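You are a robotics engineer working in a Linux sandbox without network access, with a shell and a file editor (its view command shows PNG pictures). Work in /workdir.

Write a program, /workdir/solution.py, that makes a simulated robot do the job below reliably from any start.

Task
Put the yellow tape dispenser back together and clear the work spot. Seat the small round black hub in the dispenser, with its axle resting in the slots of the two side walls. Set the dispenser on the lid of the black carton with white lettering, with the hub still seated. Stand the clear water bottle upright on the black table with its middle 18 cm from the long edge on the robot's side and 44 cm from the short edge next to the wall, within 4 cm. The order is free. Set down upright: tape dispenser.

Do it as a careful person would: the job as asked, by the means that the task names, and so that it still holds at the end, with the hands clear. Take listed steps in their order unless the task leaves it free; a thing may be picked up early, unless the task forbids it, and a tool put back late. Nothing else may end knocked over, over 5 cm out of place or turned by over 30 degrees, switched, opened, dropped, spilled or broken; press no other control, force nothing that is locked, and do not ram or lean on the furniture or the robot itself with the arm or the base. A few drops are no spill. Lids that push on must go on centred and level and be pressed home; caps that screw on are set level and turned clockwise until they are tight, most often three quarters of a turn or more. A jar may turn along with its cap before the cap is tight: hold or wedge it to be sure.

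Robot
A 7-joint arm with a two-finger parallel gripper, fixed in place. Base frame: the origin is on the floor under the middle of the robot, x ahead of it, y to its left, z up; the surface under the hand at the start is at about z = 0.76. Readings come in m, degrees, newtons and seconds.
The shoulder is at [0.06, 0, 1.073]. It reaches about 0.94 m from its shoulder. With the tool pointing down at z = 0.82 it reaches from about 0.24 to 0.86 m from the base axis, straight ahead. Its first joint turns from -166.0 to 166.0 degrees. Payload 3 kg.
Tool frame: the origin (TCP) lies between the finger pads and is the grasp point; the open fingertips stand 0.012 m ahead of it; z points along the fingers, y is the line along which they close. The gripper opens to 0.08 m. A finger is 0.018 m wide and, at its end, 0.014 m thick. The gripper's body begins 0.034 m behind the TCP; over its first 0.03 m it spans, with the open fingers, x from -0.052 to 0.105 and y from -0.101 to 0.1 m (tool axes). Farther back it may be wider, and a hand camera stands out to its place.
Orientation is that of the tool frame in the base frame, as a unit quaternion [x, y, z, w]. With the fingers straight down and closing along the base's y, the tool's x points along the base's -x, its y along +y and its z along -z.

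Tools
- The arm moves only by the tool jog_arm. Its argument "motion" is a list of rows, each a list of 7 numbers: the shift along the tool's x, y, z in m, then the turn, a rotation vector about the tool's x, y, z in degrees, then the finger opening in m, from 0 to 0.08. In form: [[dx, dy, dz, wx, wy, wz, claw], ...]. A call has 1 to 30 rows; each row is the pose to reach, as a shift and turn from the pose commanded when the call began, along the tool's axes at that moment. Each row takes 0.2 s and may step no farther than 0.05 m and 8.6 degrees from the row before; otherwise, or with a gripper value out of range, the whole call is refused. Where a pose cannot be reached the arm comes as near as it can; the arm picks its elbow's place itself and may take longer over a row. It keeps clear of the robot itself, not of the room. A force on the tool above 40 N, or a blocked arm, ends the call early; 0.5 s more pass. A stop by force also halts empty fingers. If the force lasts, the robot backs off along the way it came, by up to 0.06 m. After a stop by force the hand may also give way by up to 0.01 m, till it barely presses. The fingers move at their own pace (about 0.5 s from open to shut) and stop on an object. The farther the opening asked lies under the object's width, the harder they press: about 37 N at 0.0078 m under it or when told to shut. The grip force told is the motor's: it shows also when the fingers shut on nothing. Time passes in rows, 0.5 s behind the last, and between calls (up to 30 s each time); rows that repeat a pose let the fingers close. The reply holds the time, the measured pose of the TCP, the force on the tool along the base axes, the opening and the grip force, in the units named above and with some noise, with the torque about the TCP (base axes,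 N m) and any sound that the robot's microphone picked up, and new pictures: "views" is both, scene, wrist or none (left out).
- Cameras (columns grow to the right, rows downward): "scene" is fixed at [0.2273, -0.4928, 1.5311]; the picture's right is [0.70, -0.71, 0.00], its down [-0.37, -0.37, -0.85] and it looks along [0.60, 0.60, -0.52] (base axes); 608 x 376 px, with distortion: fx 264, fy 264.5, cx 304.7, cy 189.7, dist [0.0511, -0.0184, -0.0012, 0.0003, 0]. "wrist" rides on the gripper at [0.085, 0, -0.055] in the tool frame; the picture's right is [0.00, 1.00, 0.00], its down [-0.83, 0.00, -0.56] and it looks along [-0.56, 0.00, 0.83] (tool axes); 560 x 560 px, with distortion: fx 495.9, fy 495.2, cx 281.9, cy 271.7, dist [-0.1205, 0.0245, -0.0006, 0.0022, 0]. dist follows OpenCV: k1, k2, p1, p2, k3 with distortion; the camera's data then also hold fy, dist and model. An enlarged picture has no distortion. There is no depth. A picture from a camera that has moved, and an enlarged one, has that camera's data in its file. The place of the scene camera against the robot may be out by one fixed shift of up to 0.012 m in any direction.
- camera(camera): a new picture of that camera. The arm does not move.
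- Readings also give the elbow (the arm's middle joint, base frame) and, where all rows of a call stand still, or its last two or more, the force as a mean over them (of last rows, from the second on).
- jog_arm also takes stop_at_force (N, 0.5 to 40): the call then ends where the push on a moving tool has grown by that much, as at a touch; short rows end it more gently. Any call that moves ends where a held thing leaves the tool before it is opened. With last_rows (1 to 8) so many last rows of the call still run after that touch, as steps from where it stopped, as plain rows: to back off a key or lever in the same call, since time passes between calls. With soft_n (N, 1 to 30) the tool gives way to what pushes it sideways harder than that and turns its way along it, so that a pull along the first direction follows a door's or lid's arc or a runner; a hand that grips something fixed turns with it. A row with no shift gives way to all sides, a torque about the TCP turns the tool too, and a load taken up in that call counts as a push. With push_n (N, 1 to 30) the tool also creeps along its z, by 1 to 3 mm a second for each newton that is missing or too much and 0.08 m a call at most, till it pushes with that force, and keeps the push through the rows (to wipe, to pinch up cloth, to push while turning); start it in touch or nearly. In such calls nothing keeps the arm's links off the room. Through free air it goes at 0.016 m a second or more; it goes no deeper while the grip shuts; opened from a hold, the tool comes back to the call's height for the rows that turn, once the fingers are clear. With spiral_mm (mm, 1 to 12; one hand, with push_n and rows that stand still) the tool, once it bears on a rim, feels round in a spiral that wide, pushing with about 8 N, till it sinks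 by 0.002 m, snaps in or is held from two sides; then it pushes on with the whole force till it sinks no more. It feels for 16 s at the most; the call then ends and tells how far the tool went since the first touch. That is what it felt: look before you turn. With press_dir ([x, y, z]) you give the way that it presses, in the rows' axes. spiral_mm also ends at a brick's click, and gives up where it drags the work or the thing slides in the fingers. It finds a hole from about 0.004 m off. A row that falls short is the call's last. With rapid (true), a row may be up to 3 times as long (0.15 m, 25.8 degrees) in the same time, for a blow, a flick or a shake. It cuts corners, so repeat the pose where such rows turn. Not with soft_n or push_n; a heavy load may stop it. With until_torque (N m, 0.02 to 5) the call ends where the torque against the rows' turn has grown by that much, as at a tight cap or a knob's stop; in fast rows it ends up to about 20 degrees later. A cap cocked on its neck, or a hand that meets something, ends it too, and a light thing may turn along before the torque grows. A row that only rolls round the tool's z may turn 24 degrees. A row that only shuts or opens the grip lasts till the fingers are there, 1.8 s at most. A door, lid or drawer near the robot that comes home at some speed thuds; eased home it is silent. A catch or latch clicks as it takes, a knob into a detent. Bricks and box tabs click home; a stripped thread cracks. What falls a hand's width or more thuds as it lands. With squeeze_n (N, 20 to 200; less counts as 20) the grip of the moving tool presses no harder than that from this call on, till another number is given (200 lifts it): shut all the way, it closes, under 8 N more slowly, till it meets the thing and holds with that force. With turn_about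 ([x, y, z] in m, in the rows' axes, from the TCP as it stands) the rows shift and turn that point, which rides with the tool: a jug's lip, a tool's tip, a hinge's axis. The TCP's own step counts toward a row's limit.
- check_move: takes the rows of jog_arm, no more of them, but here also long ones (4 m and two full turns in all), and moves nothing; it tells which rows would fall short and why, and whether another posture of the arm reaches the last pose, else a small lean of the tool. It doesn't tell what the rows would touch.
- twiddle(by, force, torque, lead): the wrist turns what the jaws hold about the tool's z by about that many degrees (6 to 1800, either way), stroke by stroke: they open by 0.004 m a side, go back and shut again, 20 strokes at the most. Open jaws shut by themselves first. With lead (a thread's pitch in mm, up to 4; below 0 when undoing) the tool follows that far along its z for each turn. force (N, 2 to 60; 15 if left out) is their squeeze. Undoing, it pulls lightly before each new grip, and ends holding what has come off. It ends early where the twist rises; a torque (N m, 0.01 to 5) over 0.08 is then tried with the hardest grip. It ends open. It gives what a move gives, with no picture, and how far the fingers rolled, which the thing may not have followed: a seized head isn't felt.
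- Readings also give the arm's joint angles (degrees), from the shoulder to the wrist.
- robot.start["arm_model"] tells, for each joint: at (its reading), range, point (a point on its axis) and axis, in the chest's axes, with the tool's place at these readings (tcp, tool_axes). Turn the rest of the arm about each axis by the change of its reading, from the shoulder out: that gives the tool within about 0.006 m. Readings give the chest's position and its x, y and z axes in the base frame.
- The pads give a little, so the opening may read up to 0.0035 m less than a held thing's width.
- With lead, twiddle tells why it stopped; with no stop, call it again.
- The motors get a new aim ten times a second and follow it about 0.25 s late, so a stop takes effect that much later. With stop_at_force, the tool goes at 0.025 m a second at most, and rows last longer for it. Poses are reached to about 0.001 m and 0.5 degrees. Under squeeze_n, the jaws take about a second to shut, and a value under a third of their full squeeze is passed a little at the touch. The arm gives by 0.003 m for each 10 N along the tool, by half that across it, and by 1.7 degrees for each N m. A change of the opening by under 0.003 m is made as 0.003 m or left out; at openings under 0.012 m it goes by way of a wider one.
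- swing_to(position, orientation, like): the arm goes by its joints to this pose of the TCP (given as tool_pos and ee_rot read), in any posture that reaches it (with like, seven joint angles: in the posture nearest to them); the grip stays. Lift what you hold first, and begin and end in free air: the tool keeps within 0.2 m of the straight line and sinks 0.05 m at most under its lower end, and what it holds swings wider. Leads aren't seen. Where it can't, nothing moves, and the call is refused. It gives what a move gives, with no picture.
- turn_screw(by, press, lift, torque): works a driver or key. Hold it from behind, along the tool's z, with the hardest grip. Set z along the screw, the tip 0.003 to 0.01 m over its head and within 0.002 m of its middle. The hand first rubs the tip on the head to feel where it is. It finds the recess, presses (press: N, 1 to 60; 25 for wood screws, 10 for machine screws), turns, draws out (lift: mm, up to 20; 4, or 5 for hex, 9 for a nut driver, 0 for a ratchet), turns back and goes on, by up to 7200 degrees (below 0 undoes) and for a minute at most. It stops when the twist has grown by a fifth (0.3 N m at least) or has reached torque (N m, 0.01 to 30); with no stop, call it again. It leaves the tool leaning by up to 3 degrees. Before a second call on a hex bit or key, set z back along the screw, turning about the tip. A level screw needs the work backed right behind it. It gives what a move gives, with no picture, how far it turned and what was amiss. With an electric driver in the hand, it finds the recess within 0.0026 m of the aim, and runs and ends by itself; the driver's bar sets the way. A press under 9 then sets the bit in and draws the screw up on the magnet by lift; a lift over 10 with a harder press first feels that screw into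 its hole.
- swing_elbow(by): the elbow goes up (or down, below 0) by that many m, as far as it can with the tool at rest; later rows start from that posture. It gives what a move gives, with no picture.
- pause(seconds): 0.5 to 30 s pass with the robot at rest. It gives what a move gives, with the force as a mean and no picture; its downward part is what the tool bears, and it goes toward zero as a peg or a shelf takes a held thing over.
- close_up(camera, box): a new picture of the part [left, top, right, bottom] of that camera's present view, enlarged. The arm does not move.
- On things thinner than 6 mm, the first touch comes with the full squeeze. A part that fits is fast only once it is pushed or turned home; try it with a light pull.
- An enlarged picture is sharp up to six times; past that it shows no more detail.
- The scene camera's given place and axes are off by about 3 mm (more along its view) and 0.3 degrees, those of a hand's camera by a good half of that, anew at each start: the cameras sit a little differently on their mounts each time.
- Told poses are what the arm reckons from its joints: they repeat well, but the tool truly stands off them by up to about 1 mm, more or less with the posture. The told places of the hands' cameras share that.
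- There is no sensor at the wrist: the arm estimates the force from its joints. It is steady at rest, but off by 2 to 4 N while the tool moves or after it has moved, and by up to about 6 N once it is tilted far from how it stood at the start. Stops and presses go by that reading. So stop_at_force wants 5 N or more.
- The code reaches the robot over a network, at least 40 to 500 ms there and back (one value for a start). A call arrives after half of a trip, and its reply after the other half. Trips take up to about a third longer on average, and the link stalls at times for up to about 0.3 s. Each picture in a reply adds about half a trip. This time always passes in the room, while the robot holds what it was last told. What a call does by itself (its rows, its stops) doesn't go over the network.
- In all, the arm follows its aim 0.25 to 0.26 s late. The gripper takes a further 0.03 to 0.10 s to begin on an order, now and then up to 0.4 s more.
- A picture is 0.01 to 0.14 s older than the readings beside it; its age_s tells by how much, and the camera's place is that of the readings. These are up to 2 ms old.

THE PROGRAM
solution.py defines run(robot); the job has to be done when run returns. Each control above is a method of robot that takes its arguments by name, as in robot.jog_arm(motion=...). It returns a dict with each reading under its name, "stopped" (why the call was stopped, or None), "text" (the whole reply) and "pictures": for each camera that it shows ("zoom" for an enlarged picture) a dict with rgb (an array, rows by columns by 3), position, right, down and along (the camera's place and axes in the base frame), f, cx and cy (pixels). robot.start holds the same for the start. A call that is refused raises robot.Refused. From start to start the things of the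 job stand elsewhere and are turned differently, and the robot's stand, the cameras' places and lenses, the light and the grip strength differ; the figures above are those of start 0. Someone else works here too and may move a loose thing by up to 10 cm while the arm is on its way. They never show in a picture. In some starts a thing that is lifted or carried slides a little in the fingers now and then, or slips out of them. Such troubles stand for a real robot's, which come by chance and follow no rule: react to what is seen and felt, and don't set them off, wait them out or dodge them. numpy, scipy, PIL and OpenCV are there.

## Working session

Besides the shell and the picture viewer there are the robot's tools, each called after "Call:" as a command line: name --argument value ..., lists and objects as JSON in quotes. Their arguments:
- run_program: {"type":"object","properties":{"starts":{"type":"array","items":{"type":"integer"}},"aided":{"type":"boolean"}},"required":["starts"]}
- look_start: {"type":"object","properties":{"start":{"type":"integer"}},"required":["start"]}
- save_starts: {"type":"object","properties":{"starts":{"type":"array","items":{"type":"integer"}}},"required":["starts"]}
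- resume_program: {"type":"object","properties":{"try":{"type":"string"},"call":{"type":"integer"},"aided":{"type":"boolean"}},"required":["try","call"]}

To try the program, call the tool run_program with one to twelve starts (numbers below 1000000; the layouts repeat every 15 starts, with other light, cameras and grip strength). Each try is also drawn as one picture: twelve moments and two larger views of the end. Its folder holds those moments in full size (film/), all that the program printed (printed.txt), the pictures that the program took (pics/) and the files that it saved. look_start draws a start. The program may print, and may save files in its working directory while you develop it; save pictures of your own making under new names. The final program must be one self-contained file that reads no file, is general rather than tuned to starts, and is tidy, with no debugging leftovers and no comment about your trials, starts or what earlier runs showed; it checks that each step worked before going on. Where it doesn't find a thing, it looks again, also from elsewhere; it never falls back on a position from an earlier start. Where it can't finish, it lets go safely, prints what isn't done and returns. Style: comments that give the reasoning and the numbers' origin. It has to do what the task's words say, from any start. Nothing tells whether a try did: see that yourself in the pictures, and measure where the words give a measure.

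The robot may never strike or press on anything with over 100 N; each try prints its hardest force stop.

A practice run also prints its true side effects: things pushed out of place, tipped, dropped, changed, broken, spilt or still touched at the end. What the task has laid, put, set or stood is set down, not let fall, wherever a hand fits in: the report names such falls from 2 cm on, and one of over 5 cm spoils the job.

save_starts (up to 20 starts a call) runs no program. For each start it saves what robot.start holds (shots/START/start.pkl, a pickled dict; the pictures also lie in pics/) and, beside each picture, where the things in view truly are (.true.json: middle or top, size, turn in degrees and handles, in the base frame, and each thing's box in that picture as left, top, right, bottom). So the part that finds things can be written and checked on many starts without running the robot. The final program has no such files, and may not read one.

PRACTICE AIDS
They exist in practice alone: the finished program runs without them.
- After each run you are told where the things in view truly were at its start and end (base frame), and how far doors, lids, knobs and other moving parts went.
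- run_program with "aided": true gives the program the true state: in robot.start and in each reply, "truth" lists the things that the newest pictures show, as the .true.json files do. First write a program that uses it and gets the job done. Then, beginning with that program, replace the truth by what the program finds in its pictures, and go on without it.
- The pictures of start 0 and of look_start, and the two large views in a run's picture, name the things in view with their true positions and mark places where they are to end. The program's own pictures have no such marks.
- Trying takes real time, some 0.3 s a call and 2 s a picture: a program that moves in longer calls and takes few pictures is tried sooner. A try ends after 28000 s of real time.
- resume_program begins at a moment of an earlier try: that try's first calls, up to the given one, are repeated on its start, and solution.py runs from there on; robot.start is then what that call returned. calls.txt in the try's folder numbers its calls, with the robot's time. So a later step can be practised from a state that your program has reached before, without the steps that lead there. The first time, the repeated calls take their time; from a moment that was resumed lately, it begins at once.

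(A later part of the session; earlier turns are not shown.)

```bash
cd /workdir && cmp solution.py dev/solution_078_final.py && echo same && wc -l solution.py && python -c "import ast;ast.parse(open('solution.py').read());print('parses')" && grep -nE "open\(|imwrite|truth|pickle|np\.load|np\.save|\.save\(" solution.py; ls -d runs/078*; ls runs/078_start172 runs/078_start172/film
```

```text
same
1701 solution.py
parses
runs/078_start168
runs/078_start169
runs/078_start170
runs/078_start171
runs/078_start172
runs/078_start173
runs/078_start174
runs/078_start175
runs/078_start176
runs/078_start177
runs/078_start178
runs/078_start179
runs/078_start172:
calls.txt
film
film.png
pics
printed.txt
solution.py

runs/078_start172/film:
00_0s.png
01_18s.png
02_42s.png
03_62s.png
04_82s.png
05_105s.png
06_127s.png
07_163s.png
08_194s.png
09_228s.png
10_285s.png
11_319s.png
```

```bash
cd /workdir && for d in runs/078_start*; do echo "== $d"; cat $d/printed.txt | tail -n 15; done
```

```text
== runs/078_start168
Setback: the dispenser slides in the fingers
Setback: what was held has slipped out of the fingers
Setback: what was held has slipped out of the fingers
== runs/078_start169
== runs/078_start170
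== runs/078_start171
== runs/078_start172
== runs/078_start173
Setback: what was held has slipped out of the fingers
== runs/078_start174
Setback: the fingers touched something on their way to the hub
== runs/078_start175
Setback: the dispenser slides in the fingers
Setback: the dispenser slides in the fingers
== runs/078_start176
== runs/078_start177
== runs/078_start178
Setback: what was held has slipped out of the fingers
== runs/078_start179
```

View /workdir/runs/078_start172/film.png

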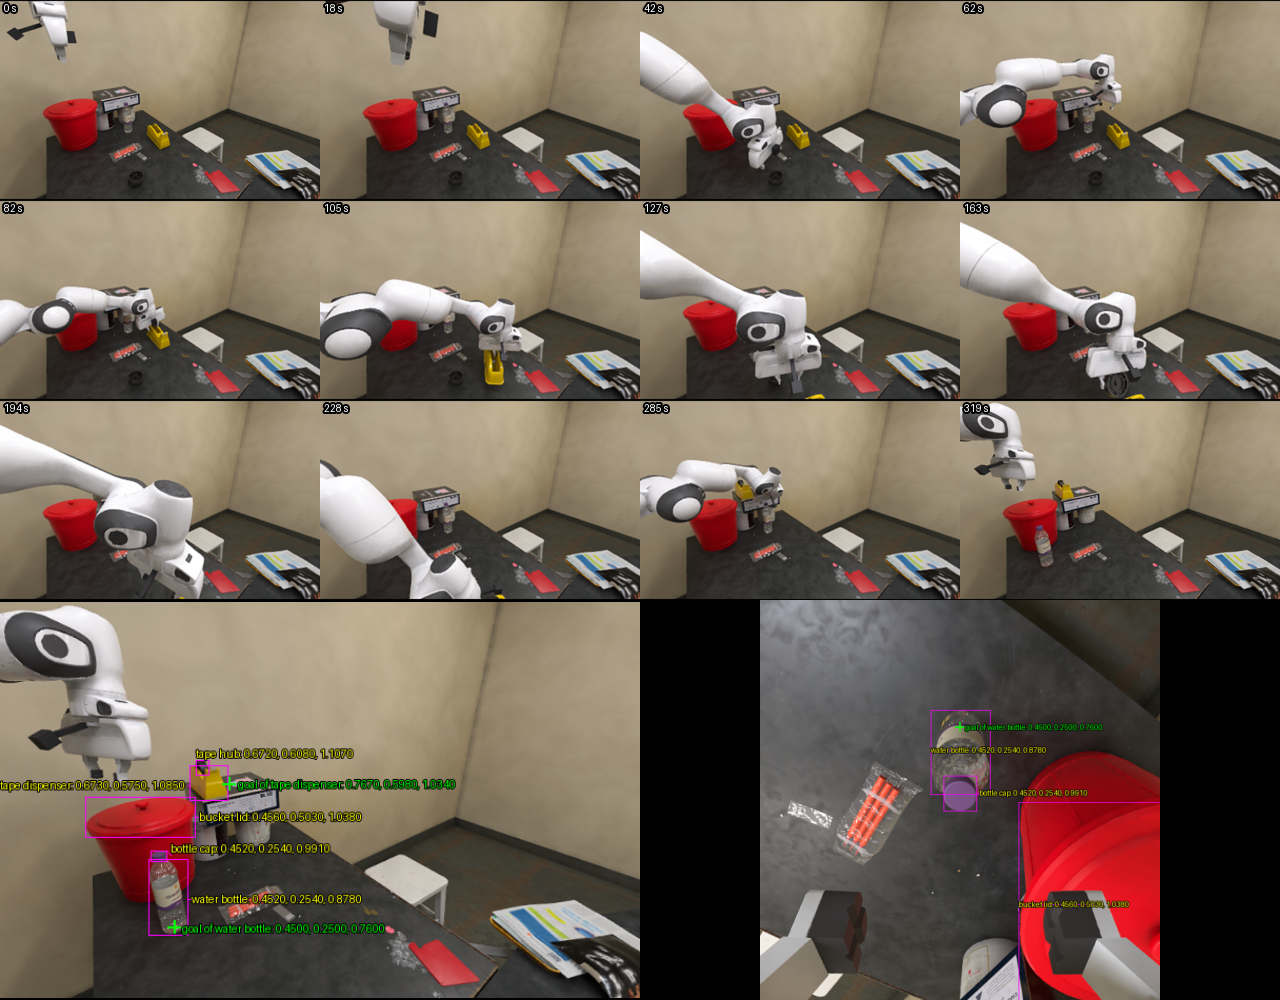

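```bash
cd /workdir && cmp solution.py runs/078_start172/solution.py && cmp solution.py runs/078_start179/solution.py && echo "identical to the file that ran"; grep -nEi "#.*\b(start [0-9]+|trial|earlier run|debug|tried|practice)\b" solution.py; grep -n "^import\|^from" solution.py
```

```text
identical to the file that ran
8:from functools import partial
9:from itertools import product
11:import cv2
12:import numpy as np
13:from scipy.ndimage import map_coordinates
14:from scipy.signal import fftconvolve
15:from scipy.spatial.transform import Rotation
```

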